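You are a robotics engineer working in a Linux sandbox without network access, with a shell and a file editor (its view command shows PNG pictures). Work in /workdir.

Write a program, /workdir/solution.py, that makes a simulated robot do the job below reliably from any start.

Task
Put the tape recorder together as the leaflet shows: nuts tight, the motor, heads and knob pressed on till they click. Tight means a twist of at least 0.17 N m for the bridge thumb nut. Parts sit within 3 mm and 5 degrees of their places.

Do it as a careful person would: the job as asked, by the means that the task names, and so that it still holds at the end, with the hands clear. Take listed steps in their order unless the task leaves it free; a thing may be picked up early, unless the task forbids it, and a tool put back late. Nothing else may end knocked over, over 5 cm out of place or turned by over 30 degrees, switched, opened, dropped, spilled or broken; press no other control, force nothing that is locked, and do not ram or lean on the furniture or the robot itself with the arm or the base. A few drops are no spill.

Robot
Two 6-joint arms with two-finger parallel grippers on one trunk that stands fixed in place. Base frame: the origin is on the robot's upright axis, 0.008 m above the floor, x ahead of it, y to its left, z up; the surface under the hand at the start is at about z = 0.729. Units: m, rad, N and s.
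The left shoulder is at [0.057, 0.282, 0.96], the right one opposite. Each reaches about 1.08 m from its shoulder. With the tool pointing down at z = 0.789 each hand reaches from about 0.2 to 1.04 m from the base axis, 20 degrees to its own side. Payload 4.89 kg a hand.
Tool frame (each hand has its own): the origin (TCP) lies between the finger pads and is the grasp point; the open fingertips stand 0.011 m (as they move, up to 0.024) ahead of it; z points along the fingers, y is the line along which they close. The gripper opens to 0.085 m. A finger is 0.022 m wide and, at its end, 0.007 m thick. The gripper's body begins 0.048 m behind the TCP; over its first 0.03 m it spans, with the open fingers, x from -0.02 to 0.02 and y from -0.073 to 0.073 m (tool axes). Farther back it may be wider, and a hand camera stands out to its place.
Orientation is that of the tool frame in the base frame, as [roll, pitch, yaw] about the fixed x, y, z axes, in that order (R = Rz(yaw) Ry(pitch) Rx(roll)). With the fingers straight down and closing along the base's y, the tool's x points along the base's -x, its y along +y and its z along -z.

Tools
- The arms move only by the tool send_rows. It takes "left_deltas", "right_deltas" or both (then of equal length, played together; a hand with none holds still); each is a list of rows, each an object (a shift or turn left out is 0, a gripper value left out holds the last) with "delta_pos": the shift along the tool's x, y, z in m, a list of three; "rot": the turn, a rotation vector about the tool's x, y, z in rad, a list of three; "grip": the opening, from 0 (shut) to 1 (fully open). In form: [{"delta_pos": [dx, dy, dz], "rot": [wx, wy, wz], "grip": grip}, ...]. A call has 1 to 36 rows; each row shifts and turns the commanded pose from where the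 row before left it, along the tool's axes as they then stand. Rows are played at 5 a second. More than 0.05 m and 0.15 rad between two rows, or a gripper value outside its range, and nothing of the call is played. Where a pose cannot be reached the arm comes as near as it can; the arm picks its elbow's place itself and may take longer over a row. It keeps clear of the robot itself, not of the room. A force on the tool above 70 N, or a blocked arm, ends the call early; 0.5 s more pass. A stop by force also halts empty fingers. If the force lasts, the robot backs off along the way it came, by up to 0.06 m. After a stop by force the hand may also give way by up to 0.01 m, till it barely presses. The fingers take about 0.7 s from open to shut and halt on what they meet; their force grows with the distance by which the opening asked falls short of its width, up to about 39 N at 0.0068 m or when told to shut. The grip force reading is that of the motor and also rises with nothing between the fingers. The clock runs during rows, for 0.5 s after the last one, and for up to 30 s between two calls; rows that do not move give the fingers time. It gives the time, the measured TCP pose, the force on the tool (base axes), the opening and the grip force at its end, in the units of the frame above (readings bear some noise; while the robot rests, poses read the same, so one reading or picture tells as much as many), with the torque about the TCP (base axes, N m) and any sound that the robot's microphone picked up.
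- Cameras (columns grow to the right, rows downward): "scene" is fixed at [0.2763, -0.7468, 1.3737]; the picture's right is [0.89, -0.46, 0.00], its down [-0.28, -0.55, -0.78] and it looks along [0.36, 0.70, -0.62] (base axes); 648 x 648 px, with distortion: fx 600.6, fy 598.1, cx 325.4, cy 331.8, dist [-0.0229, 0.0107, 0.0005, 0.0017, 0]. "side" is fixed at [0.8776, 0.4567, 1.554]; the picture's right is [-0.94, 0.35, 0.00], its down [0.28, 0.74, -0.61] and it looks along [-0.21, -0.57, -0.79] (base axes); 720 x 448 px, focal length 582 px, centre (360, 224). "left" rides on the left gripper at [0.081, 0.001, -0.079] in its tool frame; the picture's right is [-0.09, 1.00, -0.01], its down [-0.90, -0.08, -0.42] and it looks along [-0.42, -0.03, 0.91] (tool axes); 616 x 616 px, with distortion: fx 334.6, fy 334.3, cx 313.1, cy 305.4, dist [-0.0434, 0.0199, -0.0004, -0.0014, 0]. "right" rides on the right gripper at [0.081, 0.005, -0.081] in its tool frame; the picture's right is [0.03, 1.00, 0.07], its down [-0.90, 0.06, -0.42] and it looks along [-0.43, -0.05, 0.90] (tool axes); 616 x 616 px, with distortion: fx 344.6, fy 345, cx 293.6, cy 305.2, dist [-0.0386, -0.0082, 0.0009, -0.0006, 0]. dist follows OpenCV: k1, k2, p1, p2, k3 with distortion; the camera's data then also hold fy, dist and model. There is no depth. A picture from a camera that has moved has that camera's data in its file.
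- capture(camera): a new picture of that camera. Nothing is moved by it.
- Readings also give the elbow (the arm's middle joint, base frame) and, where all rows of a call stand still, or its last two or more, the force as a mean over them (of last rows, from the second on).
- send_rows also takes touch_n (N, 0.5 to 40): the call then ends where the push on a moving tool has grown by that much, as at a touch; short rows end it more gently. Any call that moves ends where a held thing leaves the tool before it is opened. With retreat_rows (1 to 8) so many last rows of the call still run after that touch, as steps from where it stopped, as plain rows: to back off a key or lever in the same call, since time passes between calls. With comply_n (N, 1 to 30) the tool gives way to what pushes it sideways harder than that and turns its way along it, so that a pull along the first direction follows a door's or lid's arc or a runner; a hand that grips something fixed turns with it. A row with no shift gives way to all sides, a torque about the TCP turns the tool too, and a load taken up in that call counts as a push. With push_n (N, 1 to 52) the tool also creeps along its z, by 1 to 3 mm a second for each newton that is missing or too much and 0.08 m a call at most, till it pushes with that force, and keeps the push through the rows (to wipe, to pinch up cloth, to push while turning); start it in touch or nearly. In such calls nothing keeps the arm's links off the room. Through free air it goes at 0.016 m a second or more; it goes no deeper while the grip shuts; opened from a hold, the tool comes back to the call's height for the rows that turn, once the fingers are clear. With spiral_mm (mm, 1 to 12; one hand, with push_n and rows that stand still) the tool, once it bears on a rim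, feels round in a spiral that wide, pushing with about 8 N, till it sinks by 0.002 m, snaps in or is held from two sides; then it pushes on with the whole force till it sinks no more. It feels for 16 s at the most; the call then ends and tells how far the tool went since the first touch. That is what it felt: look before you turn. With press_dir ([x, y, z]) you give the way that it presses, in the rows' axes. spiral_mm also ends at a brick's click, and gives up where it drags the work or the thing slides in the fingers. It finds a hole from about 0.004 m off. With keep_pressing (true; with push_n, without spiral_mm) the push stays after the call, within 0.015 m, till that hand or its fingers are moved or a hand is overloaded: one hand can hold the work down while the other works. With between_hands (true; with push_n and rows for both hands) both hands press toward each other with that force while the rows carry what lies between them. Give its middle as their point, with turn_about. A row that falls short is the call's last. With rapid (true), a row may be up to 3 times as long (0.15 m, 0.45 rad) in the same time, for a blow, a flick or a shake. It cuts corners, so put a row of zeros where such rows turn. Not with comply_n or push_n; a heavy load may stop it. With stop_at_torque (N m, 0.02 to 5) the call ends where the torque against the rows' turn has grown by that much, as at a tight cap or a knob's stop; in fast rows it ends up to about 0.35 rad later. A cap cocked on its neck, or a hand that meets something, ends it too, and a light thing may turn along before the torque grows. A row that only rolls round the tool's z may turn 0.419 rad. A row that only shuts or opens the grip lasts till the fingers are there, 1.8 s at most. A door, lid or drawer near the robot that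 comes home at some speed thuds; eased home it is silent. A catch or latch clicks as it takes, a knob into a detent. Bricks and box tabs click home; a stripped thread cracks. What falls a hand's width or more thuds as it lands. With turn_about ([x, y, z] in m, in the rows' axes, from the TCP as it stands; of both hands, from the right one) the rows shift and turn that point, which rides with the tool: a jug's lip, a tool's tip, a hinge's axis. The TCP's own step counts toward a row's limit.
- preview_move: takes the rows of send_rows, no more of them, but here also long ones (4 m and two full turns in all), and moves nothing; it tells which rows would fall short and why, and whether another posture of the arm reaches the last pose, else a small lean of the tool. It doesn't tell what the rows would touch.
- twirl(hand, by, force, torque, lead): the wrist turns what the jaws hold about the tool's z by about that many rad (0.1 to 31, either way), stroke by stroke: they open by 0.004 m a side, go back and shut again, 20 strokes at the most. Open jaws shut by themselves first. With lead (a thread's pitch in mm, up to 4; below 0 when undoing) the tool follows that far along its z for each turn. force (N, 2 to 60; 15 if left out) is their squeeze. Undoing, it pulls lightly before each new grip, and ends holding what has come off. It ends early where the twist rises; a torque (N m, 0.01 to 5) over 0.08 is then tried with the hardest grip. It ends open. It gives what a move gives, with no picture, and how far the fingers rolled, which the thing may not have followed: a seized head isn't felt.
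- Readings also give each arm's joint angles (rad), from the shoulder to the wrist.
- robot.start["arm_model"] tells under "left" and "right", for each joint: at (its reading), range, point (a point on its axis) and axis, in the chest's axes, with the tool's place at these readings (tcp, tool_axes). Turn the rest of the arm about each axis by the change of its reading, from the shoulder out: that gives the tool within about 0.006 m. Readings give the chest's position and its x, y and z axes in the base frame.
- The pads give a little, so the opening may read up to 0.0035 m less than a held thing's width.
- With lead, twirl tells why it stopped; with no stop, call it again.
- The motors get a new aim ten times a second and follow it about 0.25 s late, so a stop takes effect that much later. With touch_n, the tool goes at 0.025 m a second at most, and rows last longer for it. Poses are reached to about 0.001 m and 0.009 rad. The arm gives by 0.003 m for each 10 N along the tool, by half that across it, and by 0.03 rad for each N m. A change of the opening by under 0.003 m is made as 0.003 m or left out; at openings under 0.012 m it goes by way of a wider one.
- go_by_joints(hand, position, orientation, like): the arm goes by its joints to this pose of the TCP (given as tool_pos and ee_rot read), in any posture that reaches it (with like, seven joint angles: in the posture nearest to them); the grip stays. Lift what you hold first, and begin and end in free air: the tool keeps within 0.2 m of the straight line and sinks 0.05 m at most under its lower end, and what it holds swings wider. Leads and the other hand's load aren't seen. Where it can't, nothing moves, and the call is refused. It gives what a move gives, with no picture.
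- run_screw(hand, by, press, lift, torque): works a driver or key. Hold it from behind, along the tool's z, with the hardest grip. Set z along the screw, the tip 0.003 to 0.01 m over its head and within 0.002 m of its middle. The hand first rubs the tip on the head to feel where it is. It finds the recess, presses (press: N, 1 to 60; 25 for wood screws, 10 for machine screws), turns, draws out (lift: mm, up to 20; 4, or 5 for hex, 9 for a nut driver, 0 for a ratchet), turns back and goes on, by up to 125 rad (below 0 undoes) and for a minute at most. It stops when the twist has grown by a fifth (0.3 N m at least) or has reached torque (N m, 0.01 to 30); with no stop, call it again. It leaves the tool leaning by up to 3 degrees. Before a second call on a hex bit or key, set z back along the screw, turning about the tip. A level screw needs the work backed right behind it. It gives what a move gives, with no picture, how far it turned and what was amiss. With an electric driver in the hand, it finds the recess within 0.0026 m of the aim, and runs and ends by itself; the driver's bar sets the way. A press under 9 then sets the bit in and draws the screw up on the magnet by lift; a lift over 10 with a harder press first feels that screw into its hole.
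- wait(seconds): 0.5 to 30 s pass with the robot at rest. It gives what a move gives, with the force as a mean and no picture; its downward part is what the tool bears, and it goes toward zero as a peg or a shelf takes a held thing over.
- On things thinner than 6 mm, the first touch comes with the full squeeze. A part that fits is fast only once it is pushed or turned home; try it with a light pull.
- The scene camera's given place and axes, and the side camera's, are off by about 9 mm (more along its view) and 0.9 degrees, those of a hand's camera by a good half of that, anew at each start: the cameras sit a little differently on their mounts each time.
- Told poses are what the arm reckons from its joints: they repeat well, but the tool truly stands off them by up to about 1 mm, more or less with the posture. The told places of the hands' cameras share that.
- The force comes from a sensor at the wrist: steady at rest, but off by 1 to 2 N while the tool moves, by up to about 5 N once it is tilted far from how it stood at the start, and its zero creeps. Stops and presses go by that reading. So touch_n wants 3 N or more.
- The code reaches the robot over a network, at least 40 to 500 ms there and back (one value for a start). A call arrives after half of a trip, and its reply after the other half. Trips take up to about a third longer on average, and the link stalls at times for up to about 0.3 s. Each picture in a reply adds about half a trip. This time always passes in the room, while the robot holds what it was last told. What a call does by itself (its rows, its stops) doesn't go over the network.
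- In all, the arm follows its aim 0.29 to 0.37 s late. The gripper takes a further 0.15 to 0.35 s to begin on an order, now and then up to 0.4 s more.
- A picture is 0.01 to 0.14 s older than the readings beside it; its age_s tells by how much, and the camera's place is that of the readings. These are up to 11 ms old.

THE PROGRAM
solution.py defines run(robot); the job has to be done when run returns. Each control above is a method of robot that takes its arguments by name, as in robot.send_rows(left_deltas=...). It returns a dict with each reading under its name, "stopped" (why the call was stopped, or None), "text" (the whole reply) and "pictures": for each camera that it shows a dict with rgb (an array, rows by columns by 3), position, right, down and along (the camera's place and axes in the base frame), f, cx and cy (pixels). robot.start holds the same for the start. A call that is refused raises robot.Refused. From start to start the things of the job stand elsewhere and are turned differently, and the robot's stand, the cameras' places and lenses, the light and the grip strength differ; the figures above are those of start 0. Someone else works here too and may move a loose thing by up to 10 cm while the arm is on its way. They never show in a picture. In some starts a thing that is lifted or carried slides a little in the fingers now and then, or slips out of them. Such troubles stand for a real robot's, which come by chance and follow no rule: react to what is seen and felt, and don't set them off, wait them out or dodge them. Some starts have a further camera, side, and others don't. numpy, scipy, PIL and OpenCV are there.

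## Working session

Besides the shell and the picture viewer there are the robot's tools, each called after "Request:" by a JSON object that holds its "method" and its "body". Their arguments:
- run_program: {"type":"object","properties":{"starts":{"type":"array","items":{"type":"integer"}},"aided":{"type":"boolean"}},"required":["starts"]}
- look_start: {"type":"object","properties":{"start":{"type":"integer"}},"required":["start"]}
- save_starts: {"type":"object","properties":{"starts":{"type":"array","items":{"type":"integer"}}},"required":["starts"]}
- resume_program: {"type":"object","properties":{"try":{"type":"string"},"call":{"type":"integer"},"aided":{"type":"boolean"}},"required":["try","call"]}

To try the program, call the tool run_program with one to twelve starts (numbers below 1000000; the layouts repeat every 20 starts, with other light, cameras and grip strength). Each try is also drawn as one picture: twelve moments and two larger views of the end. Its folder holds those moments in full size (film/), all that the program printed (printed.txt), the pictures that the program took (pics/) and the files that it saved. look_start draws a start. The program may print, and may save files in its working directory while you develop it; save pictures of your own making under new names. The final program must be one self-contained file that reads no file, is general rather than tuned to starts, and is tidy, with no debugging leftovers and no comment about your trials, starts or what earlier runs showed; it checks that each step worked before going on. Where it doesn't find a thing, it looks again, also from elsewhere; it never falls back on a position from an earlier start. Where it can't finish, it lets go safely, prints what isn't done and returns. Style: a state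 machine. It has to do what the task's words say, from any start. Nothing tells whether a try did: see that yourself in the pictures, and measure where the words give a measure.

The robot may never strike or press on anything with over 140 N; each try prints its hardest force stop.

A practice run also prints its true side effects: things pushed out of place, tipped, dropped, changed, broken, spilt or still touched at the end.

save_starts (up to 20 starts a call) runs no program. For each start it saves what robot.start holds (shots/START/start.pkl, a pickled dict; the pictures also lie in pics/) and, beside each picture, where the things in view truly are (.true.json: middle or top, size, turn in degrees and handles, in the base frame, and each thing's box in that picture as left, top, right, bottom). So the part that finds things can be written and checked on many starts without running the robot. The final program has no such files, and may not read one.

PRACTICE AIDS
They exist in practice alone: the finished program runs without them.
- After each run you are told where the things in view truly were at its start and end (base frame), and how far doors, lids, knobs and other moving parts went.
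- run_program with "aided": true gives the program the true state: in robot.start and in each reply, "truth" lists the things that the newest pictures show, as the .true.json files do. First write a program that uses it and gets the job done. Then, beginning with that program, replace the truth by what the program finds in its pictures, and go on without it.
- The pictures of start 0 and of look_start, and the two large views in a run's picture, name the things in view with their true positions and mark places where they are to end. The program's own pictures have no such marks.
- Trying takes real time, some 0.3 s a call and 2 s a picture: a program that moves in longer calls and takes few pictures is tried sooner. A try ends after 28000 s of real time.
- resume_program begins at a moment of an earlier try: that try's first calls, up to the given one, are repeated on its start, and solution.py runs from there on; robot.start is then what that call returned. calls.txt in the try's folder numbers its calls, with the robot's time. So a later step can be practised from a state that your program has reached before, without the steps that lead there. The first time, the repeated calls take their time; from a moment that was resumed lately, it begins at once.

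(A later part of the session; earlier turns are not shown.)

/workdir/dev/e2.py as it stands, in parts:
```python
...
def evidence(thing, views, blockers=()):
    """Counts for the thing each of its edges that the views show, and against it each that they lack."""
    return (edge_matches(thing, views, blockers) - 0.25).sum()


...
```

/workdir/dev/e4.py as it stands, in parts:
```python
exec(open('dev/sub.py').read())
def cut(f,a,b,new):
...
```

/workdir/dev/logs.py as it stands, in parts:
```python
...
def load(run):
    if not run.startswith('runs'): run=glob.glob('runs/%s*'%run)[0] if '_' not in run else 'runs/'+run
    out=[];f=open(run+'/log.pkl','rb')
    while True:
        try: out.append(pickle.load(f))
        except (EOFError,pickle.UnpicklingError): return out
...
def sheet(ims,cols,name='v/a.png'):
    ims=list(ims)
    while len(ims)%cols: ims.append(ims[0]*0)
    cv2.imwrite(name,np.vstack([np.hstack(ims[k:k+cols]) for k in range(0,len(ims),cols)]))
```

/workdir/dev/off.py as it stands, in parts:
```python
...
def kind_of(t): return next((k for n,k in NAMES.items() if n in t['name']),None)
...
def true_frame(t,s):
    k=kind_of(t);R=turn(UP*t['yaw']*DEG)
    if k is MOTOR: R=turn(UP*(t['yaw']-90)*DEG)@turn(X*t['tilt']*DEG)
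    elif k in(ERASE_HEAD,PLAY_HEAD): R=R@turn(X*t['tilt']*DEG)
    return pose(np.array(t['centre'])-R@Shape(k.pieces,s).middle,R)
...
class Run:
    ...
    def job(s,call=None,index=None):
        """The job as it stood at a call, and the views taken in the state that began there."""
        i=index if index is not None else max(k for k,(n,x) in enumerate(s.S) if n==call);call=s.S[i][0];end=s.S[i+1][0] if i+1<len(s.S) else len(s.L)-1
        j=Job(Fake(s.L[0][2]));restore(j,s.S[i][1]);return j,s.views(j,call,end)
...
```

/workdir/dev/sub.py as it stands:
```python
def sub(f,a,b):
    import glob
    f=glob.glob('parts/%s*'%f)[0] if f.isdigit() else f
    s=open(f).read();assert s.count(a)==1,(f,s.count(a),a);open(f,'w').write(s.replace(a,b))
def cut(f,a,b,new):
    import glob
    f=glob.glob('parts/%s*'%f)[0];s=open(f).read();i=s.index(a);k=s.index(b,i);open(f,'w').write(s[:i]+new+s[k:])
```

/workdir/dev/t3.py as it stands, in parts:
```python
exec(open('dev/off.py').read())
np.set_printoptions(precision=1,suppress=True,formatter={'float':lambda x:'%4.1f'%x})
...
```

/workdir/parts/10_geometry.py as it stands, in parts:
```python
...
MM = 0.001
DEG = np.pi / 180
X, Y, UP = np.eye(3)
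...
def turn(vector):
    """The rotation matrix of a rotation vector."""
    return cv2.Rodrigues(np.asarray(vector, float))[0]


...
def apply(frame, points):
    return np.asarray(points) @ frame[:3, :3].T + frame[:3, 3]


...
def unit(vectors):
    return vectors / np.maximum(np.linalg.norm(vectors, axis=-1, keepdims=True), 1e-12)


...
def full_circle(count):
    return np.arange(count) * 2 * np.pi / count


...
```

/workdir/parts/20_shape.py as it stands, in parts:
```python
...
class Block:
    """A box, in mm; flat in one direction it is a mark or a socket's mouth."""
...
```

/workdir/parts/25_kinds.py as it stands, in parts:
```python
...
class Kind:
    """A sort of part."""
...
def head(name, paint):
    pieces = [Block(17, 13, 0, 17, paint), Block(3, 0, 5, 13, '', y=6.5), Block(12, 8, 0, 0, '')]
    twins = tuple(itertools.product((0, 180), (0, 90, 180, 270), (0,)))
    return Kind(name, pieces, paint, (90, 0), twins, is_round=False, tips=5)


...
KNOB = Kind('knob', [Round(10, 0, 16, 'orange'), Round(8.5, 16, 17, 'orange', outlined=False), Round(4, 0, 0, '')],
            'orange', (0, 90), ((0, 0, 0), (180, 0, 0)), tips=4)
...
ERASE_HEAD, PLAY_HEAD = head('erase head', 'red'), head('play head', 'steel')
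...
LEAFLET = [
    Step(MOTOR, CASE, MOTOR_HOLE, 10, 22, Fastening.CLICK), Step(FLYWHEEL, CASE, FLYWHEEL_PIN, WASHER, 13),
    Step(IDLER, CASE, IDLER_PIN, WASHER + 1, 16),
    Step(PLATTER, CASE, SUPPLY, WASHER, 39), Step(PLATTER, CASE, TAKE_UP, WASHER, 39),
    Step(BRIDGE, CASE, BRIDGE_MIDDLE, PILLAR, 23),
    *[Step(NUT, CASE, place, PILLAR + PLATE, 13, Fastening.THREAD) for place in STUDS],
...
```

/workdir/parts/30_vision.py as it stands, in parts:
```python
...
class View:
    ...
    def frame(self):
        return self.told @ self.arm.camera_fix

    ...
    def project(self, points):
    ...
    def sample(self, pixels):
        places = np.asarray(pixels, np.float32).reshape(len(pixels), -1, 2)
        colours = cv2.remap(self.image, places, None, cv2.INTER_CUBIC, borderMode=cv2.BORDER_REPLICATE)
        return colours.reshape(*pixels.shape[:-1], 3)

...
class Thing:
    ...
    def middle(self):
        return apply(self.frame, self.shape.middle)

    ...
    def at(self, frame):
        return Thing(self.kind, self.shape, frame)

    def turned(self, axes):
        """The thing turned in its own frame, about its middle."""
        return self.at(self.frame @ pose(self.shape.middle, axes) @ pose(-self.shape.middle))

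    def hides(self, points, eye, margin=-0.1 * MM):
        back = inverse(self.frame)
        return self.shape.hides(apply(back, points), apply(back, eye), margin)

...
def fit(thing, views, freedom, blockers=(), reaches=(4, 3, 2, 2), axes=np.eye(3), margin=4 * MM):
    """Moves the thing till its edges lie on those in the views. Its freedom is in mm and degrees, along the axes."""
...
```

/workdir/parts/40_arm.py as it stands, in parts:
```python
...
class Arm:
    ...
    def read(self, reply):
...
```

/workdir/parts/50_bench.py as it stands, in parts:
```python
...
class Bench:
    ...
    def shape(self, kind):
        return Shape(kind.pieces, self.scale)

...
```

View /workdir/v/leaf.png

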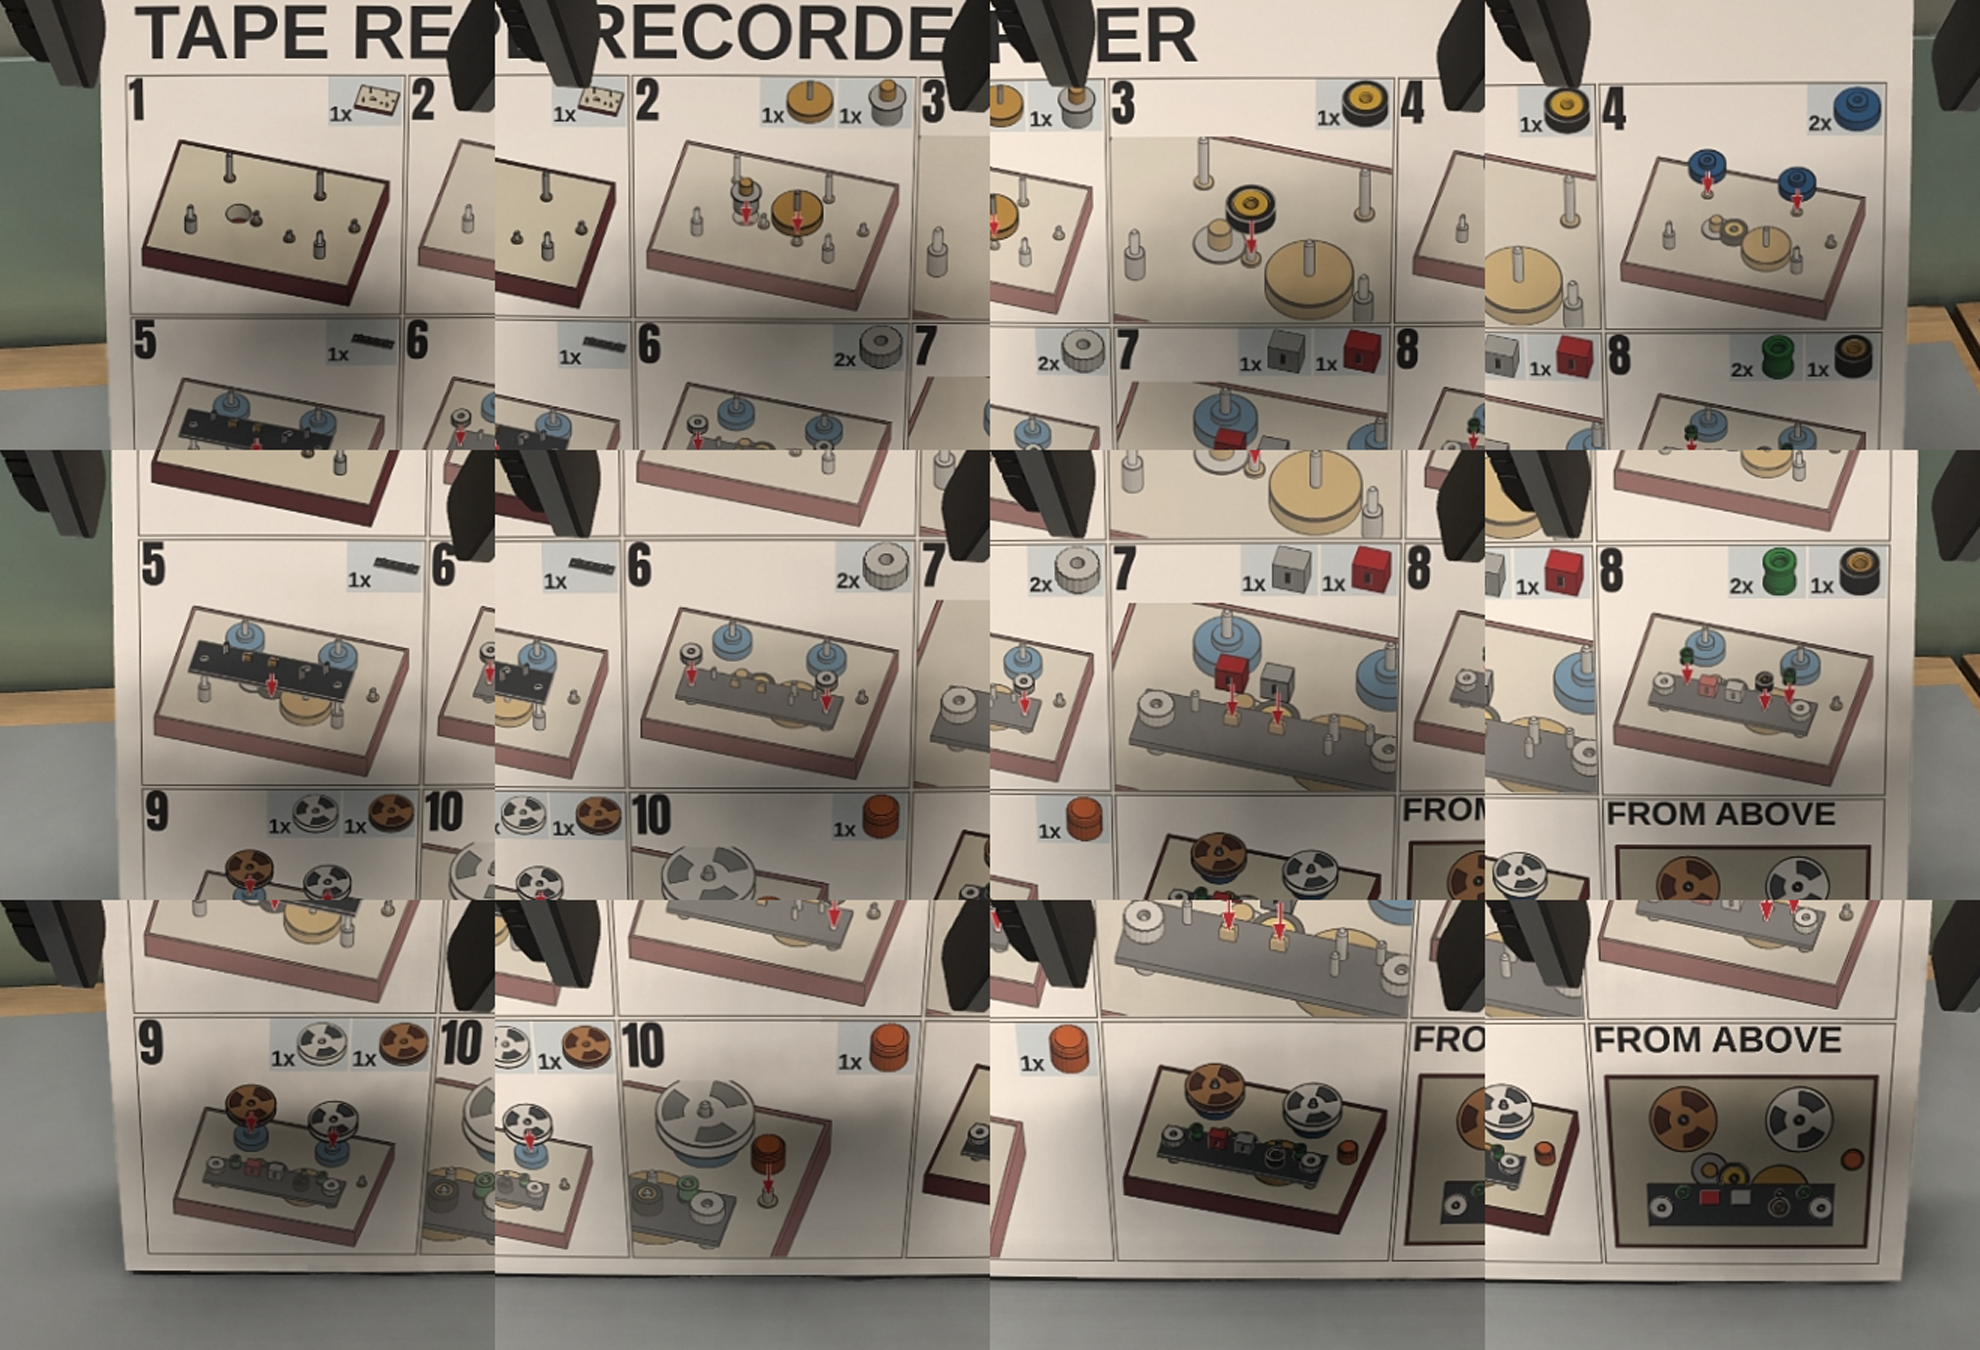

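```bash
cd /workdir && cat dev/logs.py dev/rec.py; python dev/calls.py 017_start3 740-750; python - <<'E'
exec(open('dev/logs.py').read())
L=load('017_start3')
for i in (747,):
    print(L[i][2]['text'][:1500])
for r in L[742][2]['truth']: print(r['name'],np.round(r['centre'],4),r.get('yaw'),r.get('tilt'),r['size'])
E
for s in 9 10 11; do grep "pinch roller" runs/017_start$s/trace.txt; done
```

```text
import pickle,cv2,numpy as np,glob
def load(run):
    if not run.startswith('runs'): run=glob.glob('runs/%s*'%run)[0] if '_' not in run else 'runs/'+run
    out=[];f=open(run+'/log.pkl','rb')
    while True:
        try: out.append(pickle.load(f))
        except (EOFError,pickle.UnpicklingError): return out
def pic(rec):
    side=rec[1]['camera'];p=dict(rec[2]['pictures'][side]);p['rgb']=cv2.imdecode(p['rgb'],1);return p
def sheet(ims,cols,name='v/a.png'):
    ims=list(ims)
    while len(ims)%cols: ims.append(ims[0]*0)
    cv2.imwrite(name,np.vstack([np.hstack(ims[k:k+cols]) for k in range(0,len(ims),cols)]))


class Recorder:
    def __init__(self, robot):
        self._robot = robot
        self.start = robot.start
        self.Refused = robot.Refused
        self._file = open('log.pkl', 'wb')
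        self._save('start', {}, robot.start)

    def _save(self, name, kwargs, reply):
        import pickle
        reply = dict(reply)
        if 'pictures' in reply:
            reply['pictures'] = {k: dict(p, rgb=cv2.imencode('.png', np.ascontiguousarray(p['rgb']))[1])
                                 for k, p in reply['pictures'].items() if k in ('left', 'right')}
        pickle.dump((name, kwargs, reply), self._file)
        self._file.flush()
        self.count = getattr(self, 'count', -1) + 1
        if 'time' in reply:
            self.time = reply['time']
        if reply.get('truth'):
            self.truth = reply['truth']

    def __getattr__(self, name):
        if name in ('count', 'truth', 'time'):
        def call(**kwargs):
            try:
                reply = getattr(self._robot, name)(**kwargs)
            except self._robot.Refused as error:
                self._save(name, kwargs, {'refused': str(error)})
                raise
            self._save(name, kwargs, reply)
            return reply
        return call
741 wait secon=0.5 -> [678.   89.9 853.5] [  1.1  -0.4 -37.3] F [-0.2  1.   0.4] Tz0.02 gap 19.2 35N  
742 capture
743 r1 d[ 0.  -0.3 -4.5] r[0.  0.2 0.1] g[] -> [678.3  89.7 849.3] [  1.1  -0.4 -37.3] F [-0.5  0.7  0.9] Tz0.02 gap 19.2 35N  
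744 r9 d[ -0.    0.  -25.1] r[ 0. -0. -0.] g[] touch=8 -> [677.7  90.1 841.5] [  1.1  -0.4 -37.3] F [-0.5 -0.9  2.1] Tz0.02 gap 19.2 36N stopped in row 6 (right hand): 
745 r6 d[ -0.    0.  -17.3] r[ 0. -0. -0.] g[] touch=8 -> [677.9  90.3 841.4] [  1.1  -0.4 -37.3] F [0.5 0.1 1.6] Tz0.00 gap 19.2 34N stopped in row 3 (right hand): 
746 r6 d[ -0.   -0.  -17.2] r[ 0. -0. -0.] g[] touch=8 -> [678.   89.6 841.5] [  1.1  -0.4 -37.3] F [-1.   0.7  2.6] Tz0.00 gap 19.2 35N stopped in row 4 (right hand): 
747 r3 d[0. 0. 0.] r[0. 0. 0.] g[] push_=10 spira=3 -> [677.9  86.2 841.5] [  1.7   0.9 -37.3] F [0.8 0.7 0.5] Tz0.01 gap 19.2 35N stopped in row 3 (right hand): 
748 r6 d[  0.1   0.  -17.3] r[-0. -0. -0.] g[] touch=8 -> [678.4  86.4 841.3] [  1.9   1.  -37.3] F [0.1 0.4 0.9] Tz0.01 gap 19.2 35N stopped in row 4 (right hand): 
749 r1 d[0. 0. 0.] r[0. 0. 0.] g[26.2] -> [678.2  85.4 841.5] [  1.9   1.  -37.3] F [-0.1  0.8  0.6] Tz0.02 gap 26.0 0N  
750 r1 d[-0.  -0.  13.8] r[ 0. -0.  0.] g[] -> [678.2  85.4 854.5] [  1.9   1.  -37.3] F [0. 0. 0.] Tz-0.01 gap 26.0 0N  
time: 1340.8
left_tool_pos: [0.3997, 0.4498, 1.035]
left_ee_rot: [3.14, 0.003, 3.138]
left_ft_force: [0.2, 0.0, 0.6]
left_mean force: [-0.15, 0.18, 0.23]
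left_wrist_torque: [0.02, 0.03, -0.01]
left_finger_gap: 0.0853
left_finger_force: 0.0
left_joint angles: [-0.49, -0.419, 0.0, 2.173, 1.759, 1.571, -0.494]
left_elbow: [-0.0891, 0.3319, 1.3479]
right_tool_pos: [0.6779, 0.0862, 0.8415]
right_ee_rot: [3.112, 0.014, 2.49]
right_ft_force: [0.8, 0.7, 0.5]
right_mean force: [0.28, 0.73, 7.8]
right_wrist_torque: [-0.03, 0.09, 0.01]
right_finger_gap: 0.0192
right_finger_force: 34.9
right_joint angles: [0.518, 0.857, 0.0, 1.131, 2.021, 1.571, 1.168]
right_elbow: [0.335, -0.2552, 1.239]
right joints allow a turn about the tool's z of: [1.745, -4.189]
the right tool went since the first touch: [0.0002, -0.0037, 0.0001]
chest position: [0.0001, 0.0001, 0.9599]
chest axes: [[1.0, 0.0, 0.0], [0.0, 1.0, -0.0001], [0.0, 0.0001, 1.0]]
stopped in row 3 (right hand): it sank and bears again, or is held from two sides; the commanded pose is now the measured one
tape recorder case [0.717 0.128 0.776] -88.0 0 [0.242, 0.168, 0.075]
capstan flywheel [0.691 0.091 0.795] -147.0 0 [0.056, 0.056, 0.044]
idler wheel [0.704 0.134 0.781] 68.0 0 [0.031, 0.031, 0.013]
reel platter [0.763 0.077 0.783] -157.0 0 [0.042, 0.042, 0.019]
reel platter [0.758 0.181 0.783] 93.0 0 [0.042, 0.042, 0.019]
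head bridge [0.677 0.125 0.803] -87.0 0 [0.175, 0.044, 0.021]
pinch roller [0.678 0.09  0.831] -31.0 1 [0.019, 0.019, 0.014]
tape guide [0.694 0.067 0.805] -140.0 0 [0.014, 0.014, 0.015]
tape guide [0.688 0.18  0.805] 160.0 0 [0.014, 0.014, 0.015]
full tape reel [0.795 0.379 0.744] -78.0 0 [0.06, 0.06, 0.013]
empty tape reel [ 0.701 -0.186  0.744] -49.0 0 [0.06, 0.06, 0.013]
tape motor [0.711 0.157 0.768] -51.0 0 [0.033, 0.033, 0.041]
bridge thumb nut [0.672 0.201 0.805] 32.0 0 [0.023, 0.023, 0.016]
bridge thumb nut [0.678 0.051 0.805] -14.0 0 [0.023, 0.023, 0.016]
erase head [0.684 0.155 0.806] -87.0 0 [0.018, 0.014, 0.018]
play head [0.686 0.126 0.807] -87.0 1 [0.018, 0.014, 0.018]
909 t2034 pinch roller CHOOSE>INSPECT: 
909 t2052 pinch roller INSPECT>GRASP: loc s0.62 (-0.8 -0.1 -0.1) tilt 2 turn 2; plan 2.9 right seat g0.8 lean 2>0 1s TRUE (-0.7 0.5 0.0) t0 y0
917 t2071 pinch roller GRASP>AIM: fit pinc (-0.1 0.2 0.0) <0.1 -0.1 -0.0>; s0.50 TRUE (-0.8 -0.7 8.0) t0 y0
925 t2088 pinch roller AIM>INSERT: case (-0.3 -1.5 -0.1) 0.2 s0.50 ; case (0.2 0.5 0.7) -0.2 s0.42 ; fit brid (0.7 -0.5 -0.7) <-0.2 0.1 0.1>; fit pinc (-0.1 0.2 0.0) <0.0 -0.1 -0.0> TRUE (-0.2 -0.1 -0.3) t2 y0
934 t2108 pinch roller INSERT>CHECK: settle1 (-0.3 0.2 -0.6); sink 17.2T; sink 17.2T; sink 17.3T; spiral10 dz-2.0 F[1. 2. 1.]; sink 15.3T TRUE (-0.7 -1.2 -11.3) t0 y0
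941 t2120 pinch roller CHECK>CHOOSE: case (-0.3 -0.9 1.3) 0.1 s0.44 ; fit pinc (-0.4 0.6 0.5) <0.2 -0.5 -0.0>; s0.36
801 t1576 pinch roller CHOOSE>INSPECT: 
801 t1589 pinch roller INSPECT>GRASP: loc s0.67 (-0.1 -0.2 0.5) tilt 0 turn 0; plan 2.6 right seat g0.8 lean 0>0 1s TRUE (0.2 -1.1 0.1) t0 y0
809 t1604 pinch roller GRASP>AIM: fit pinc (0.1 -0.2 0.0) <-0.0 -0.0 -0.0>; s0.48 TRUE (0.4 -0.9 8.2) t0 y0
817 t1619 pinch roller AIM>INSERT: case (0.1 -0.1 0.3) -0.0 s0.72 ; case (-0.0 0.0 -0.1) 0.0 s0.75 ; fit brid (-0.2 -0.2 -0.0) <-0.1 0.2 -0.0>; fit pinc (0.3 0.2 0.1) <-0.0 -0.1 0.0> TRUE (0.3 -1.2 -0.0) t1 y0
826 t1647 pinch roller INSERT>CHECK: settle3 (0.8 -0.3 -0.7); sink 16.6T; sink 16.7T; sink 16.6T; spiral10 dz-1.0 F[ 4. -1.  6.]; sink 15.4T TRUE (2.1 -2.3 -11.9) t0 y0
835 t1657 pinch roller CHECK>CHOOSE: case (-0.3 -0.6 -0.3) 0.2 s0.69 ; fit pinc (0.2 -0.0 0.7) <-1.0 0.2 -0.0>; s0.45
757 t1398 pinch roller CHOOSE>INSPECT: 
757 t1411 pinch roller INSPECT>GRASP: loc s0.67 (0.3 -0.2 -0.2) tilt 1 turn 1; plan 2.4 right seat g0.0 lean 1>0 1s TRUE (-0.1 -0.5 0.4) t0 y0
765 t1425 pinch roller GRASP>AIM: fit pinc (-0.2 -0.0 0.0) <-0.1 0.0 0.0>; s0.65 TRUE (-0.3 -0.5 8.4) t0 y0
773 t1439 pinch roller AIM>INSERT: case (-0.2 -0.3 -0.1) 0.0 s0.74 ; case (0.0 0.2 0.6) -0.0 s0.72 ; fit brid (-0.1 -0.2 -0.3) <-0.2 0.2 -0.1>; fit pinc (-0.2 0.1 -0.0) <0.0 -0.1 -0.0> TRUE (-0.6 0.2 0.7) t1 y0
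782 t1454 pinch roller INSERT>CHECK: settle2 (0.0 0.3 0.1); sink 17.8T; sink 17.8T; sink 17.8T; spiral10 dz-10.8 F[-0.  0.  2.]; sink 6.6T TRUE (0.3 -0.0 -4.4) t0 y0
790 t1464 pinch roller CHECK>CHOOSE: case (0.1 0.0 -0.6) 0.0 s0.76 ; fit pinc (0.4 -0.0 0.8) <-1.2 -0.5 -0.0>; s0.45
```

```bash
cd /workdir && cat > dev/h1.py <<'E'
exec(open('dev/off.py').read())
ims=[]
for run in sys.argv[1:]:
    R=Run(run);k=0
    for i,(n,s) in enumerate(R.S):
        if s['state']=='INSPECT' and LEAFLET[s['steps'][0]].kind in(PLAY_HEAD,ERASE_HEAD) and k<4:
            k+=1;j,V=R.job(index=i)
            for v in V[:3]:
                c=v.project(j.part.middle[None])[0];r=36;sz=160;sc=sz/2/r
                M=np.array([[-sc,0,sz/2+sc*c[0]],[0,-sc,sz/2+sc*c[1]]])
                im=cv2.warpAffine(v.raw[:,:,::-1].copy(),M,(sz,sz),flags=cv2.INTER_CUBIC);im=(255*(im/255.)**.75).astype(np.uint8)
                cv2.putText(im,'%s %d'%(run[9:],v.call),(3,12),0,.4,(0,255,255),1);ims.append(im)
sheet(ims,12)
E
python dev/h1.py 017_start3 017_start9 017_start10 017_start11; grep "erase head" runs/017_start9/trace.txt | cut -c1-200
```

```text
585 t1336 erase head CHOOSE>INSPECT: 
585 t1361 erase head INSPECT>GRASP: loc s0.62 (-0.6 -0.0 0.2) tilt 90 turn 1; plan 3.5 right mat g0.1 lean 49>41 0s TRUE (-0.4 0.6 -0.1) t90 y0
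597 t1383 erase head GRASP>SET_DOWN: fit eras (0.1 0.4 0.1) <-0.0 -0.0 0.0>; s0.48 TRUE (0.1 0.5 7.9) t90 y0
605 t1394 erase head SET_DOWN>INSPECT: sink 3.4T TRUE (-0.9 -0.4 0.2) t0 y0
610 t1418 erase head INSPECT>GRASP: loc s0.55 (0.2 -0.3 0.2) tilt 90 turn 180; plan 6.3 right mat g0.0 lean 0>0 1s TRUE (-1.1 -0.1 -0.0) t0 y23
622 t1438 erase head GRASP>SET_DOWN: fit eras (0.3 0.2 0.0) <0.0 -0.0 -0.7>; s0.53 TRUE (-0.8 -0.3 8.0) t0 y12
630 t1449 erase head SET_DOWN>INSPECT: sink 3.2T TRUE (-0.6 1.0 0.0) t0 y40
635 t1475 erase head INSPECT>GRASP: loc s0.56 (0.4 0.1 -0.1) tilt 91 turn 180; plan 3.2 right mat g0.1 lean 41>50 0s TRUE (-0.9 0.8 0.1) t0 y166
647 t1494 erase head GRASP>SET_DOWN: fit eras (-0.1 0.4 0.1) <-0.4 0.0 -0.5>; s0.44 TRUE (-0.1 0.4 8.1) t0 y168
655 t1505 erase head SET_DOWN>INSPECT: sink 2.6T TRUE (0.1 -0.3 0.4) t90 y-179
660 t1529 erase head INSPECT>GRASP: loc s0.56 (0.3 -0.3 0.1) tilt 90 turn 180; plan 3.2 right mat g0.1 lean 49>41 0s TRUE (-0.2 0.0 0.2) t90 y67
672 t1548 erase head GRASP>SET_DOWN: fit eras (0.2 0.1 0.2) <-0.2 0.0 0.1>; s0.45 TRUE (0.0 -0.2 8.2) t90 y176
680 t1560 erase head SET_DOWN>INSPECT: sink 3.4T TRUE (-1.2 -0.2 0.1) t0 y-179
685 t1584 erase head INSPECT>GRASP: loc s0.56 (-0.2 -0.3 -0.0) tilt 90 turn 180; plan 3.2 right mat g0.1 lean 41>49 0s TRUE (-0.9 0.1 0.1) t0 y158
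697 t1602 erase head GRASP>SET_DOWN: fit eras (-0.3 0.5 0.3) <-0.7 -0.0 -0.9>; s0.50 TRUE (-1.4 0.6 8.2) t0 y171
705 t1613 erase head SET_DOWN>INSPECT: sink 2.4T TRUE (-0.4 0.7 0.7) t90 y179
710 t1638 erase head INSPECT>GRASP: loc s0.55 (-0.0 -0.3 0.6) tilt 90 turn 179; plan 3.2 right mat g0.1 lean 49>41 0s TRUE (-0.4 1.0 0.1) t90 y69
722 t1657 erase head GRASP>SET_DOWN: fit eras (0.2 0.0 0.3) <0.2 -0.1 -0.2>; s0.45 TRUE (-1.1 0.7 8.1) t90 y-29
730 t1668 erase head SET_DOWN>INSPECT: sink 4.0T TRUE (-0.7 -0.3 -0.3) t0 y-178
735 t1691 erase head INSPECT>GRASP: loc s0.56 (0.5 -0.4 -0.3) tilt 90 turn 180; plan 3.5 right mat g0.2 lean 33>57 0s TRUE (-1.2 0.1 -0.0) t0 y-168
747 t1710 erase head GRASP>SET_DOWN: fit eras (0.4 0.6 -0.2) <-0.5 -0.0 -0.8>; s0.59 TRUE (0.2 -0.5 7.0) t0 y-168
755 t1721 erase head SET_DOWN>INSPECT: sink 3.5T TRUE (-0.8 0.3 -0.2) t90 y179
760 t1746 erase head INSPECT>GRASP: loc s0.54 (0.1 -0.5 -0.4) tilt 90 turn 180; plan 3.2 right mat g0.1 lean 49>41 0s TRUE (-1.0 0.7 0.2) t90 y81
772 t1765 erase head GRASP>SET_DOWN: fit eras (0.2 0.0 0.2) <0.1 -0.1 -0.0>; s0.41 TRUE (-0.8 0.6 8.2) t90 y-16
780 t1776 erase head SET_DOWN>INSPECT: sink 3.6T TRUE (-1.2 0.6 -0.1) t0 y-179
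785 t1800 erase head INSPECT>GRASP: loc s0.63 (-0.2 -0.4 -0.1) tilt 0 turn 179; plan 0.1 right seat g0.0 lean 0>0 0s TRUE (-1.0 1.0 -0.0) t0 y1
797 t1818 erase head GRASP>AIM: fit eras (0.4 0.4 0.0) <0.0 -0.0 -1.6>; s0.47 TRUE (-0.6 0.6 8.0) t0 y0
805 t1834 erase head AIM>INSERT: case (1.6 -0.5 -0.2) -0.6 s0.51 ; case (-1.2 0.3 0.2) 0.6 s0.72 ; fit brid (0.0 -0.0 0.5) <0.2 -0.1 0.1>; fit eras (-0.4 -0.0 -0.0) <-0.0 -0.0 0.0> TRUE (-0.2 0.2 -0.3
814 t1847 erase head INSERT>CHECK: settle1 (0.0 0.1 0.1); sink 8.8T; push15 dz-1.0 F[-2.  2. 11.]; push22 dz-1.4 F[-4.  0. 21.]; HEARD snap; push30 dz-4.1 F[-9. -3. 29.] CLICK TRUE (-1.1 -0.3 0.5) t0 
821 t1862 erase head CHECK>CHOOSE: case (-0.2 0.0 0.0) 0.0 s0.56 ; fit eras (0.3 -0.3 0.5) <-0.5 -0.0 -1.2>; s0.37
```

View /workdir/v/a.png

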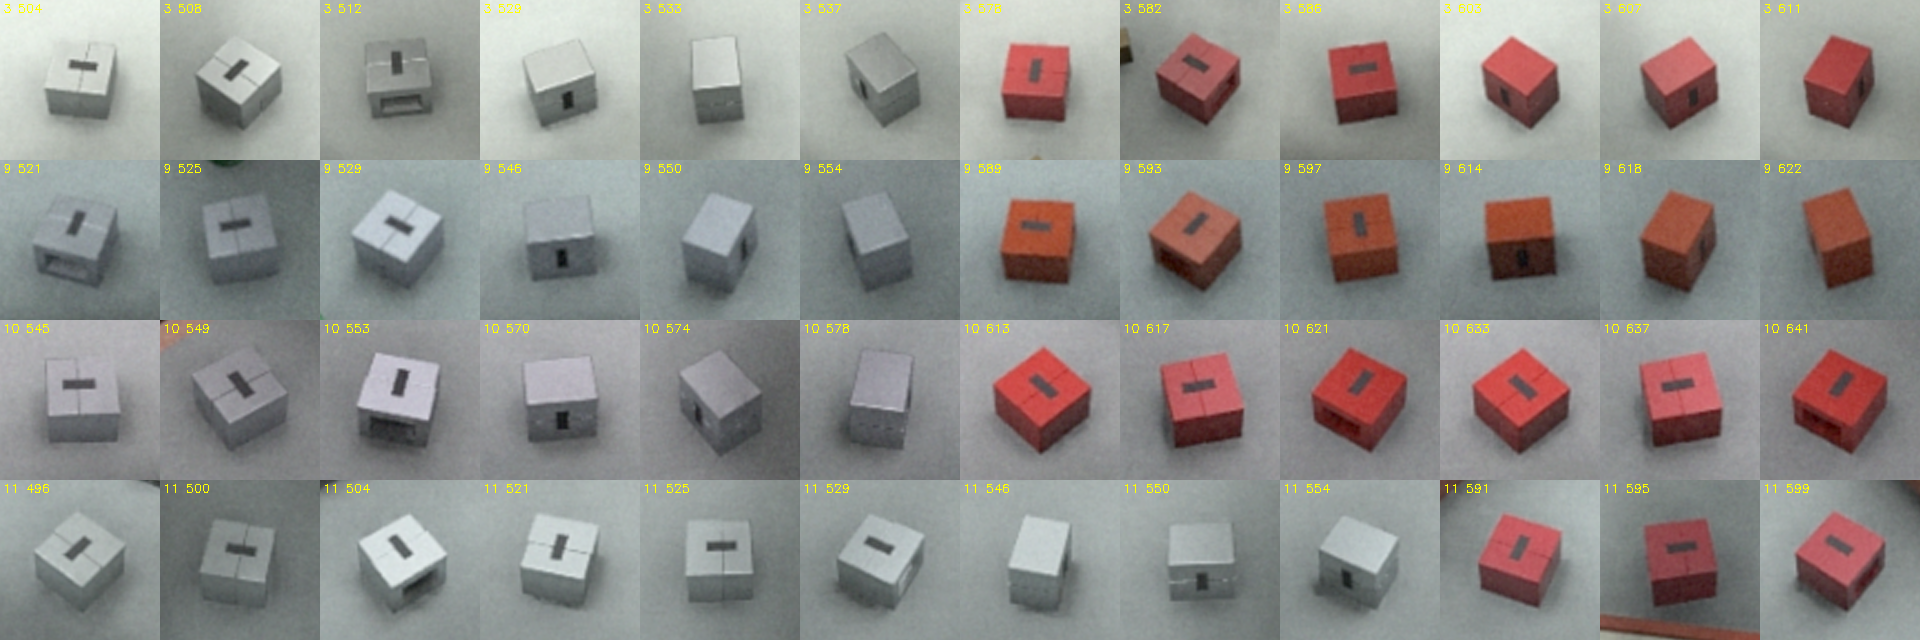

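```bash
cd /workdir && cat > dev/h2.py <<'E'
exec(open('dev/off.py').read())
for run in sys.argv[1:]:
    R=Run(run)
    for i,(n,s) in enumerate(R.S):
        if s['state']=='INSPECT' and LEAFLET[s['steps'][0]].kind in(PLAY_HEAD,ERASE_HEAD):
            j,V=R.job(index=i);out=[]
            for v in V:
                t=[t for t in v.truth if kind_of(t) is j.part.kind][0]
                if t['tilt']>5: continue
                th=j.part.at(true_frame(t,j.bench.scale));fit(th,V,(3,3,1,1,1,4))
                for sgn in(1,-1):
                    P=apply(th.frame,np.array([(0,6.5*sgn,9),(-5,6.5*sgn,9),(5,6.5*sgn,9)])*th.shape.size)
                    c=unit(v.eye-P[0])@th.frame[:3,1]*sgn
                    if c>.2: b=v.sample(v.project(P)).mean(1);out.append('%+d:%.2f'%(sgn,b[0]/b[1:].mean()))
            if out: print(run,n,j.part.kind.name,out)
E
python dev/h2.py 017_start3 017_start9 017_start10 017_start11
```

```text
017_start3 525 play head ['+1:0.22', '-1:0.44']
017_start3 599 erase head ['-1:0.53', '+1:0.51', '-1:0.48']
017_start9 542 play head ['+1:0.18', '-1:0.40']
017_start9 610 erase head ['+1:0.37', '-1:0.61']
017_start9 635 erase head ['+1:0.50', '-1:0.53']
017_start9 685 erase head ['+1:0.50', '-1:0.51']
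017_start9 735 erase head ['+1:0.56', '-1:0.60']
017_start9 785 erase head ['+1:0.57', '-1:0.61']
017_start10 566 play head ['+1:0.18', '-1:0.34']
017_start10 679 erase head ['-1:0.46', '+1:0.47']
017_start11 542 play head ['-1:0.32', '+1:0.27']
017_start11 637 erase head ['+1:0.52', '-1:0.54']
```

```bash
cd /workdir && python - <<'E'
exec(open('dev/sub.py').read())
sub('25',"""    pieces = [Block(17, 13, 0, 17, paint), Block(3, 0, 5, 13, '', y=6.5), Block(12, 8, 0, 0, '')]
    twins = tuple(itertools.product((0, 180), (0, 90, 180, 270), (0,)))
    return Kind(name, pieces, paint, (90, 0), twins, is_round=False, tips=5)""",
"""    marks = [Block(3, 0, 5, 13, '', y=side * 6.5) for side in (-1, 1)]
    pieces = [Block(17, 13, 0, 17, paint), Block(12, 8, 0, 0, ''), *marks]
    return Kind(name, pieces, paint, (90, 0), tuple((0, roll, 0) for roll in range(0, 360, 90)), False, tips=5)""")
E
cat > dev/h3.py <<'E'
exec(open('dev/off.py').read())
def shading(thing, views):
    shape,total=thing.shape,[]
    grid=np.array([p for p in itertools.product((-1,0,1),repeat=3)])
    for middle,half in zip(shape.middles[~shape.solid],shape.halves[~shape.solid]):
        ring=np.unique(grid*(half>0),axis=0);ring=ring[ring.any(axis=1)];t=0
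        points=apply(thing.frame,middle+ring*np.array([0.65*half,half+1.2*MM])[:,None])
        for view in views:
            facing=abs(unit(view.eye-thing.middle)@thing.frame[:3,half.argmin()])
            if facing>.2 and not thing.hides(points[0],view.eye).any():
                inner,outer=np.log(view.sample(view.project(points)).mean(axis=2)+10)
                t+=facing*(np.abs(inner-np.median(outer)).mean()-.05)
        total.append(t)
    return np.array(total)
for run in sys.argv[1:]:
    R=Run(run)
    for i,(n,s) in enumerate(R.S):
        if s['state']=='INSPECT' and LEAFLET[s['steps'][0]].kind in(PLAY_HEAD,ERASE_HEAD,KNOB):
            j,V=R.job(index=i)
            if j.part.kind is KNOB: th=j.part;t={'tilt':-1}
            else:
                t=[t for t in V[0].truth if kind_of(t) is j.part.kind][0]
                th=j.part.at(true_frame(t,j.bench.scale))
                if t['tilt']>5 and t['centre'][2]-j.bench.level>7.5*th.shape.size: 
                    th=j.part.at(true_frame(dict(t,tilt=0),j.bench.scale));c=[fit(th.turned(turn(UP*a)@turn(Y*np.pi/2)),V,(3,3,1,1,1,8)) for a in full_circle(24)[:12]];th=max(c,key=lambda x:evidence(x,V));t=dict(t,tilt=999)
            fit(th,V,(3,3,1,1,1,4))
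            T=[th.turned(turn(np.array(a)*DEG)) for a in th.kind.twins]
            print(run[9:],n,j.part.kind.name[:4],t['tilt'],'ev',np.array([evidence(x,V) for x in T]).round(0),'sock',np.array([shading(x,V)[0] for x in T]),'all',np.array([shading(x,V).sum() for x in T]))
E
python dev/h3.py 017_start3 017_start9 017_start10 017_start11 016_start5 016_start8
```

```text
3 498 play 90 ev [112.  78.  97.  76.] sock [0.1 0.  0.  0. ] all [1.8 0.6 1.5 0.5]
3 525 play 0 ev [102.  88.  90.  94.] sock [ 0.   0.  -0.1  0. ] all [0.5 0.2 0.4 0.2]
3 574 eras 90 ev [127.  86. 108.  96.] sock [0.2 0.  0.  0. ] all [0.9 0.2 0.7 0.3]
3 599 eras 0 ev [111.  92.  95.  93.] sock [ 0.   0.  -0.1  0.1] all [0.4 0.2 0.3 0.2]
9 517 play 90 ev [72. 50. 65. 46.] sock [0.1 0.  0.1 0. ] all [1.5 0.6 1.2 0.5]
9 542 play 0 ev [62. 49. 51. 47.] sock [ 0.   0.  -0.1  0. ] all [0.6 0.3 0.4 0.2]
9 585 eras 90 ev [92. 60. 75. 57.] sock [0.2 0.1 0.1 0.1] all [0.7 0.2 0.6 0.2]
9 610 eras 0 ev [77. 72. 66. 64.] sock [ 0.   0.  -0.1  0.1] all [0.3 0.1 0.2 0.1]
9 635 eras 0 ev [79. 75. 68. 68.] sock [ 0.   0.1 -0.1  0.1] all [0.2 0.1 0.1 0.2]
9 660 eras 999 ev [65. 41. 53. 50.] sock [ 0.3 -0.1  0.1  0. ] all [0.4 0.1 0.2 0.1]
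9 685 eras 0 ev [77. 74. 65. 66.] sock [ 0.   0.1 -0.1  0. ] all [0.2 0.2 0.1 0.2]
9 710 eras 999 ev [67. 45. 56. 53.] sock [ 0.3 -0.1  0.1  0. ] all [0.5 0.1 0.3 0.1]
9 735 eras 0 ev [74. 71. 64. 63.] sock [ 0.   0.  -0.1  0.1] all [0.2 0.1 0.1 0.1]
9 760 eras 999 ev [73. 48. 62. 57.] sock [ 0.3 -0.1  0.   0. ] all [0.5 0.1 0.2 0.1]
9 785 eras 0 ev [77. 72. 65. 65.] sock [ 0.   0.1 -0.1  0.1] all [0.2 0.1 0.2 0.1]
9 1028 knob -1 ev [53. 33.] sock [ 0.  -0.1] all [ 0.  -0.1]
10 541 play 90 ev [94. 68. 83. 63.] sock [0.2 0.  0.  0. ] all [2.1 0.6 1.6 0.6]
10 566 play 0 ev [81. 65. 71. 71.] sock [ 0.  0. -0.  0.] all [0.6 0.2 0.4 0.2]
10 609 eras 90 ev [116.  88. 109.  86.] sock [0.2 0.1 0.  0. ] all [1.1 0.3 0.8 0.2]
10 629 eras 90 ev [117.  87. 108.  85.] sock [0.2 0.1 0.  0. ] all [1.  0.3 0.8 0.3]
10 654 eras 90 ev [130. 101. 110.  89.] sock [0.1 0.  0.  0. ] all [0.9 0.2 0.7 0.2]
10 679 eras 0 ev [113.  99. 101.  99.] sock [ 0.   0.  -0.   0.1] all [0.3 0.1 0.2 0.2]
10 921 knob -1 ev [50. 31.] sock [ 0.  -0.1] all [ 0.  -0.1]
11 492 play 90 ev [100.  67.  87.  68.] sock [0.2 0.  0.  0. ] all [1.9 0.5 1.4 0.6]
11 517 play 90 ev [99. 67. 85. 71.] sock [0. 0. 0. 0.] all [1.7 0.6 1.4 0.5]
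11 542 play 0 ev [81. 65. 68. 63.] sock [ 0.   0.  -0.1  0. ] all [0.6 0.2 0.4 0.3]
11 587 eras 90 ev [125.  85. 105.  88.] sock [ 0.2 -0.   0.   0.1] all [0.9 0.2 0.7 0.2]
11 612 eras 90 ev [117.  93. 113.  87.] sock [0.3 0.  0.  0. ] all [1.  0.2 0.7 0.2]
11 637 eras 0 ev [102.  95.  90.  89.] sock [ 0.   0.  -0.1  0. ] all [0.2 0.1 0.1 0.1]
11 870 knob -1 ev [49. 31.] sock [ 0.  -0.1] all [ 0.  -0.1]
8 453 play 90 ev [86. 54. 75. 57.] sock [0.2 0.  0.  0. ] all [1.6 0.5 1.2 0.5]
8 475 play 90 ev [100.  68.  83.  65.] sock [0.  0.1 0.  0. ] all [1.4 0.6 1.2 0.5]
8 496 play 0 ev [67. 53. 57. 57.] sock [ 0.   0.  -0.1  0. ] all [0.5 0.2 0.3 0.2]
8 535 eras 90 ev [88. 73. 91. 61.] sock [0.5 0.  0.1 0.1] all [1.1 0.2 0.6 0.3]
8 555 eras 90 ev [91. 61. 87. 70.] sock [0.4 0.1 0.1 0. ] all [1.  0.3 0.7 0.2]
8 578 eras 90 ev [87. 59. 81. 60.] sock [0.3 0.1 0.  0.1] all [1.  0.3 0.6 0.3]
8 599 eras 0 ev [65. 55. 52. 52.] sock [ 0.   0.  -0.1  0.1] all [0.3 0.1 0.2 0.2]
8 630 eras 0 ev [71. 59. 57. 65.] sock [ 0.   0.1 -0.1  0. ] all [0.2 0.2 0.1 0.1]
8 661 eras 0 ev [69. 58. 57. 64.] sock [ 0.   0.1 -0.1  0.1] all [0.3 0.2 0.1 0.1]
8 692 eras 0 ev [69. 58. 56. 65.] sock [ 0.   0.1 -0.1  0.1] all [0.2 0.2 0.1 0.1]
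8 723 eras 0 ev [69. 58. 56. 64.] sock [ 0.   0.1 -0.1  0.1] all [0.2 0.2 0.1 0.2]
8 754 eras 0 ev [69. 59. 57. 66.] sock [ 0.   0.1 -0.1  0. ] all [0.2 0.2 0.1 0.1]
8 785 eras 0 ev [69. 58. 56. 63.] sock [ 0.   0.1 -0.1  0. ] all [0.2 0.1 0.1 0.1]
8 816 eras 0 ev [69. 56. 56. 62.] sock [ 0.   0.1 -0.   0.1] all [0.2 0.2 0.2 0.2]
8 847 eras 0 ev [67. 58. 55. 64.] sock [ 0.   0.1 -0.1  0.1] all [0.2 0.2 0.1 0.1]Traceback (most recent call last):
  File "/workdir/dev/h3.py", line 22, in <module>
    t=[t for t in V[0].truth if kind_of(t) is j.part.kind][0]
                  ~^^^
IndexError: list index out of range
```

```bash
cd /workdir && sed -i 's/inner,outer=np.log(view.sample(view.project(points)).mean(axis=2)+10)/inner,outer=np.log(view.sample(view.project(points)).max(axis=2)+10)/; s/t+=facing\*(np.abs(inner-np.median(outer)).mean()-.05)/t+=100*facing*(np.median(outer)-inner.mean()-.02)/; s/\[shading(x,V)\[0\] for x in T\])/[shading(x,V)[0] for x in T]).round(0)/; s/\[shading(x,V).sum() for x in T\])/[shading(x,V).sum() for x in T]).round(0)/; s/j,V=R.job(index=i)$/j,V=R.job(index=i)\n            if not V: continue/' dev/h3.py && python dev/h3.py 017_start3 017_start9 017_start10 017_start11 016_start8 | awk 'NR<38'
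```

```text
3 498 play 90 ev [112.  78.  97.  76.] sock [ 8. -1.  5.  3.] all [186.  48. 155.  54.]
3 525 play 0 ev [102.  88.  90.  94.] sock [ 0. -2. -6.  0.] all [56. 21. 43. 23.]
3 574 eras 90 ev [127.  86. 108.  96.] sock [13. -3. -3.  1.] all [154.  50. 116.  55.]
3 599 eras 0 ev [111.  92.  95.  93.] sock [  0.  -1. -13.   7.] all [51. 21. 30. 30.]
9 517 play 90 ev [72. 50. 65. 46.] sock [ 1.  5.  6. -1.] all [152.  62. 129.  56.]
9 542 play 0 ev [62. 49. 51. 47.] sock [  0.   0. -10.  -1.] all [60. 26. 39. 22.]
9 585 eras 90 ev [92. 60. 75. 57.] sock [10.  9. -2.  0.] all [142.  64. 117.  52.]
9 610 eras 0 ev [77. 72. 66. 64.] sock [  0.   0. -19.  -2.] all [43. 15. 16. 12.]
9 635 eras 0 ev [79. 75. 68. 68.] sock [  0.   7. -17.   6.] all [49. 29. 23. 31.]
9 660 eras 999 ev [65. 41. 53. 50.] sock [ 19. -19.   2.   0.] all [ 54. -10.  32.   6.]
9 685 eras 0 ev [77. 74. 65. 66.] sock [  0.   7. -17.   5.] all [49. 31. 25. 30.]
9 710 eras 999 ev [67. 45. 56. 53.] sock [ 18. -18.   3.   0.] all [53. -4. 34. 13.]
9 735 eras 0 ev [74. 71. 64. 63.] sock [  0.   7. -19.   6.] all [49. 26. 24. 24.]
9 760 eras 999 ev [73. 48. 62. 57.] sock [ 21. -17.   5.   0.] all [61. -4. 37. 10.]
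9 785 eras 0 ev [77. 72. 65. 65.] sock [  0.   7. -17.   7.] all [50. 26. 26. 24.]
9 1028 knob -1 ev [53. 33.] sock [ 0. -6.] all [ 0. -6.]
10 541 play 90 ev [94. 68. 83. 63.] sock [23.  2.  1. -1.] all [219.  70. 164.  61.]
10 566 play 0 ev [81. 65. 71. 71.] sock [ 0. -0. -8.  0.] all [63. 19. 43. 26.]
10 609 eras 90 ev [116.  88. 109.  86.] sock [ 8.  0.  1. -2.] all [175.  63. 143.  60.]
10 629 eras 90 ev [117.  87. 108.  85.] sock [11.  2. -2.  2.] all [176.  66. 143.  65.]
10 654 eras 90 ev [130. 101. 110.  89.] sock [ 3. -2. -1. -3.] all [164.  58. 140.  59.]
10 679 eras 0 ev [113.  99. 101.  99.] sock [  0.  -1. -18.   2.] all [48. 14. 21. 18.]
10 921 knob -1 ev [50. 31.] sock [ 0. -4.] all [ 0. -4.]
11 492 play 90 ev [100.  67.  87.  68.] sock [25. -1.  1.  2.] all [198.  58. 147.  62.]
11 517 play 90 ev [99. 67. 85. 71.] sock [-2. -0. -1. -1.] all [174.  59. 148.  57.]
11 542 play 0 ev [81. 65. 68. 63.] sock [ 0.  1. -5.  1.] all [62. 26. 47. 25.]
11 587 eras 90 ev [125.  85. 105.  88.] sock [ 8. -3. -1.  3.] all [154.  50. 124.  55.]
11 612 eras 90 ev [117.  93. 113.  87.] sock [23.  1. -1. -3.] all [165.  51. 126.  47.]
11 637 eras 0 ev [102.  95.  90.  89.] sock [  0.   1. -17.  -2.] all [36. 15. 12. 10.]
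11 870 knob -1 ev [49. 31.] sock [ 0. -2.] all [ 0. -2.]
8 453 play 90 ev [86. 54. 75. 57.] sock [20.  1.  6.  1.] all [169.  56. 129.  56.]
8 475 play 90 ev [100.  68.  83.  65.] sock [-0. 13.  5.  2.] all [146.  70. 132.  58.]
8 496 play 0 ev [67. 53. 57. 57.] sock [  0.   2. -10.   4.] all [48. 25. 34. 29.]
8 535 eras 90 ev [88. 73. 91. 61.] sock [31.  1.  1.  6.] all [142.  48. 103.  53.]
8 555 eras 90 ev [91. 61. 87. 70.] sock [27.  1.  4.  4.] all [155.  51. 118.  56.]
8 578 eras 90 ev [87. 59. 81. 60.] sock [21.  1.  5.  8.] all [149.  52. 117.  59.]
8 599 eras 0 ev [65. 55. 52. 52.] sock [  0.   2. -20.   3.] all [43. 21. 17. 22.]
```

```bash
cd /workdir && ls shots | tr '\n' ' '; ls shots/1/pics; ls runs/002_start0 runs/003_start0 runs/004_start0 | head -40; ls dev; grep -l leaf dev/*.py
```

```text
0 1 10 11 12 13 14 15 16 17 18 19 2 20 21 27 3 34 4 40 47 5 6 7 8 9 000_left.json
000_left.png
000_left.true.json
000_right.json
000_right.png
000_right.true.json
000_scene.json
000_scene.png
000_scene.true.json
000_side.json
000_side.png
000_side.true.json
runs/002_start0:
calls.txt
film
film.png
pics
printed.txt
solution.py

runs/003_start0:
calls.txt
film
film.png
log.pkl
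pics
printed.txt
solution.py

runs/004_start0:
calls.txt
film
film.png
log.pkl
pics
printed.txt
solution.py
base0.py
bench0.pkl
bench1.pkl
bench12.pkl
bench14.pkl
bench16.pkl
bench18.pkl
bench2.pkl
bench3.pkl
bench5.pkl
bench7.pkl
bench8.pkl
bench9.pkl
c1.py
c2.py
c3.py
c4.py
c5.py
calib.pkl
calls.py
cam.py
case_fit.pkl
e1.py
e2.py
e3.py
e4.py
h1.py
h2.py
h3.py
logs.py
m1.py
m2.py
m3.py
meas.py
mech.py
off.py
p1.py
p2.py
rec.py
s1.py
s2.py
sub.py
t1.py
t2.py
t3.py
t4.py
t5.py
t6.py
t7.py
tail.py
view0.py
dev/e4.py
```

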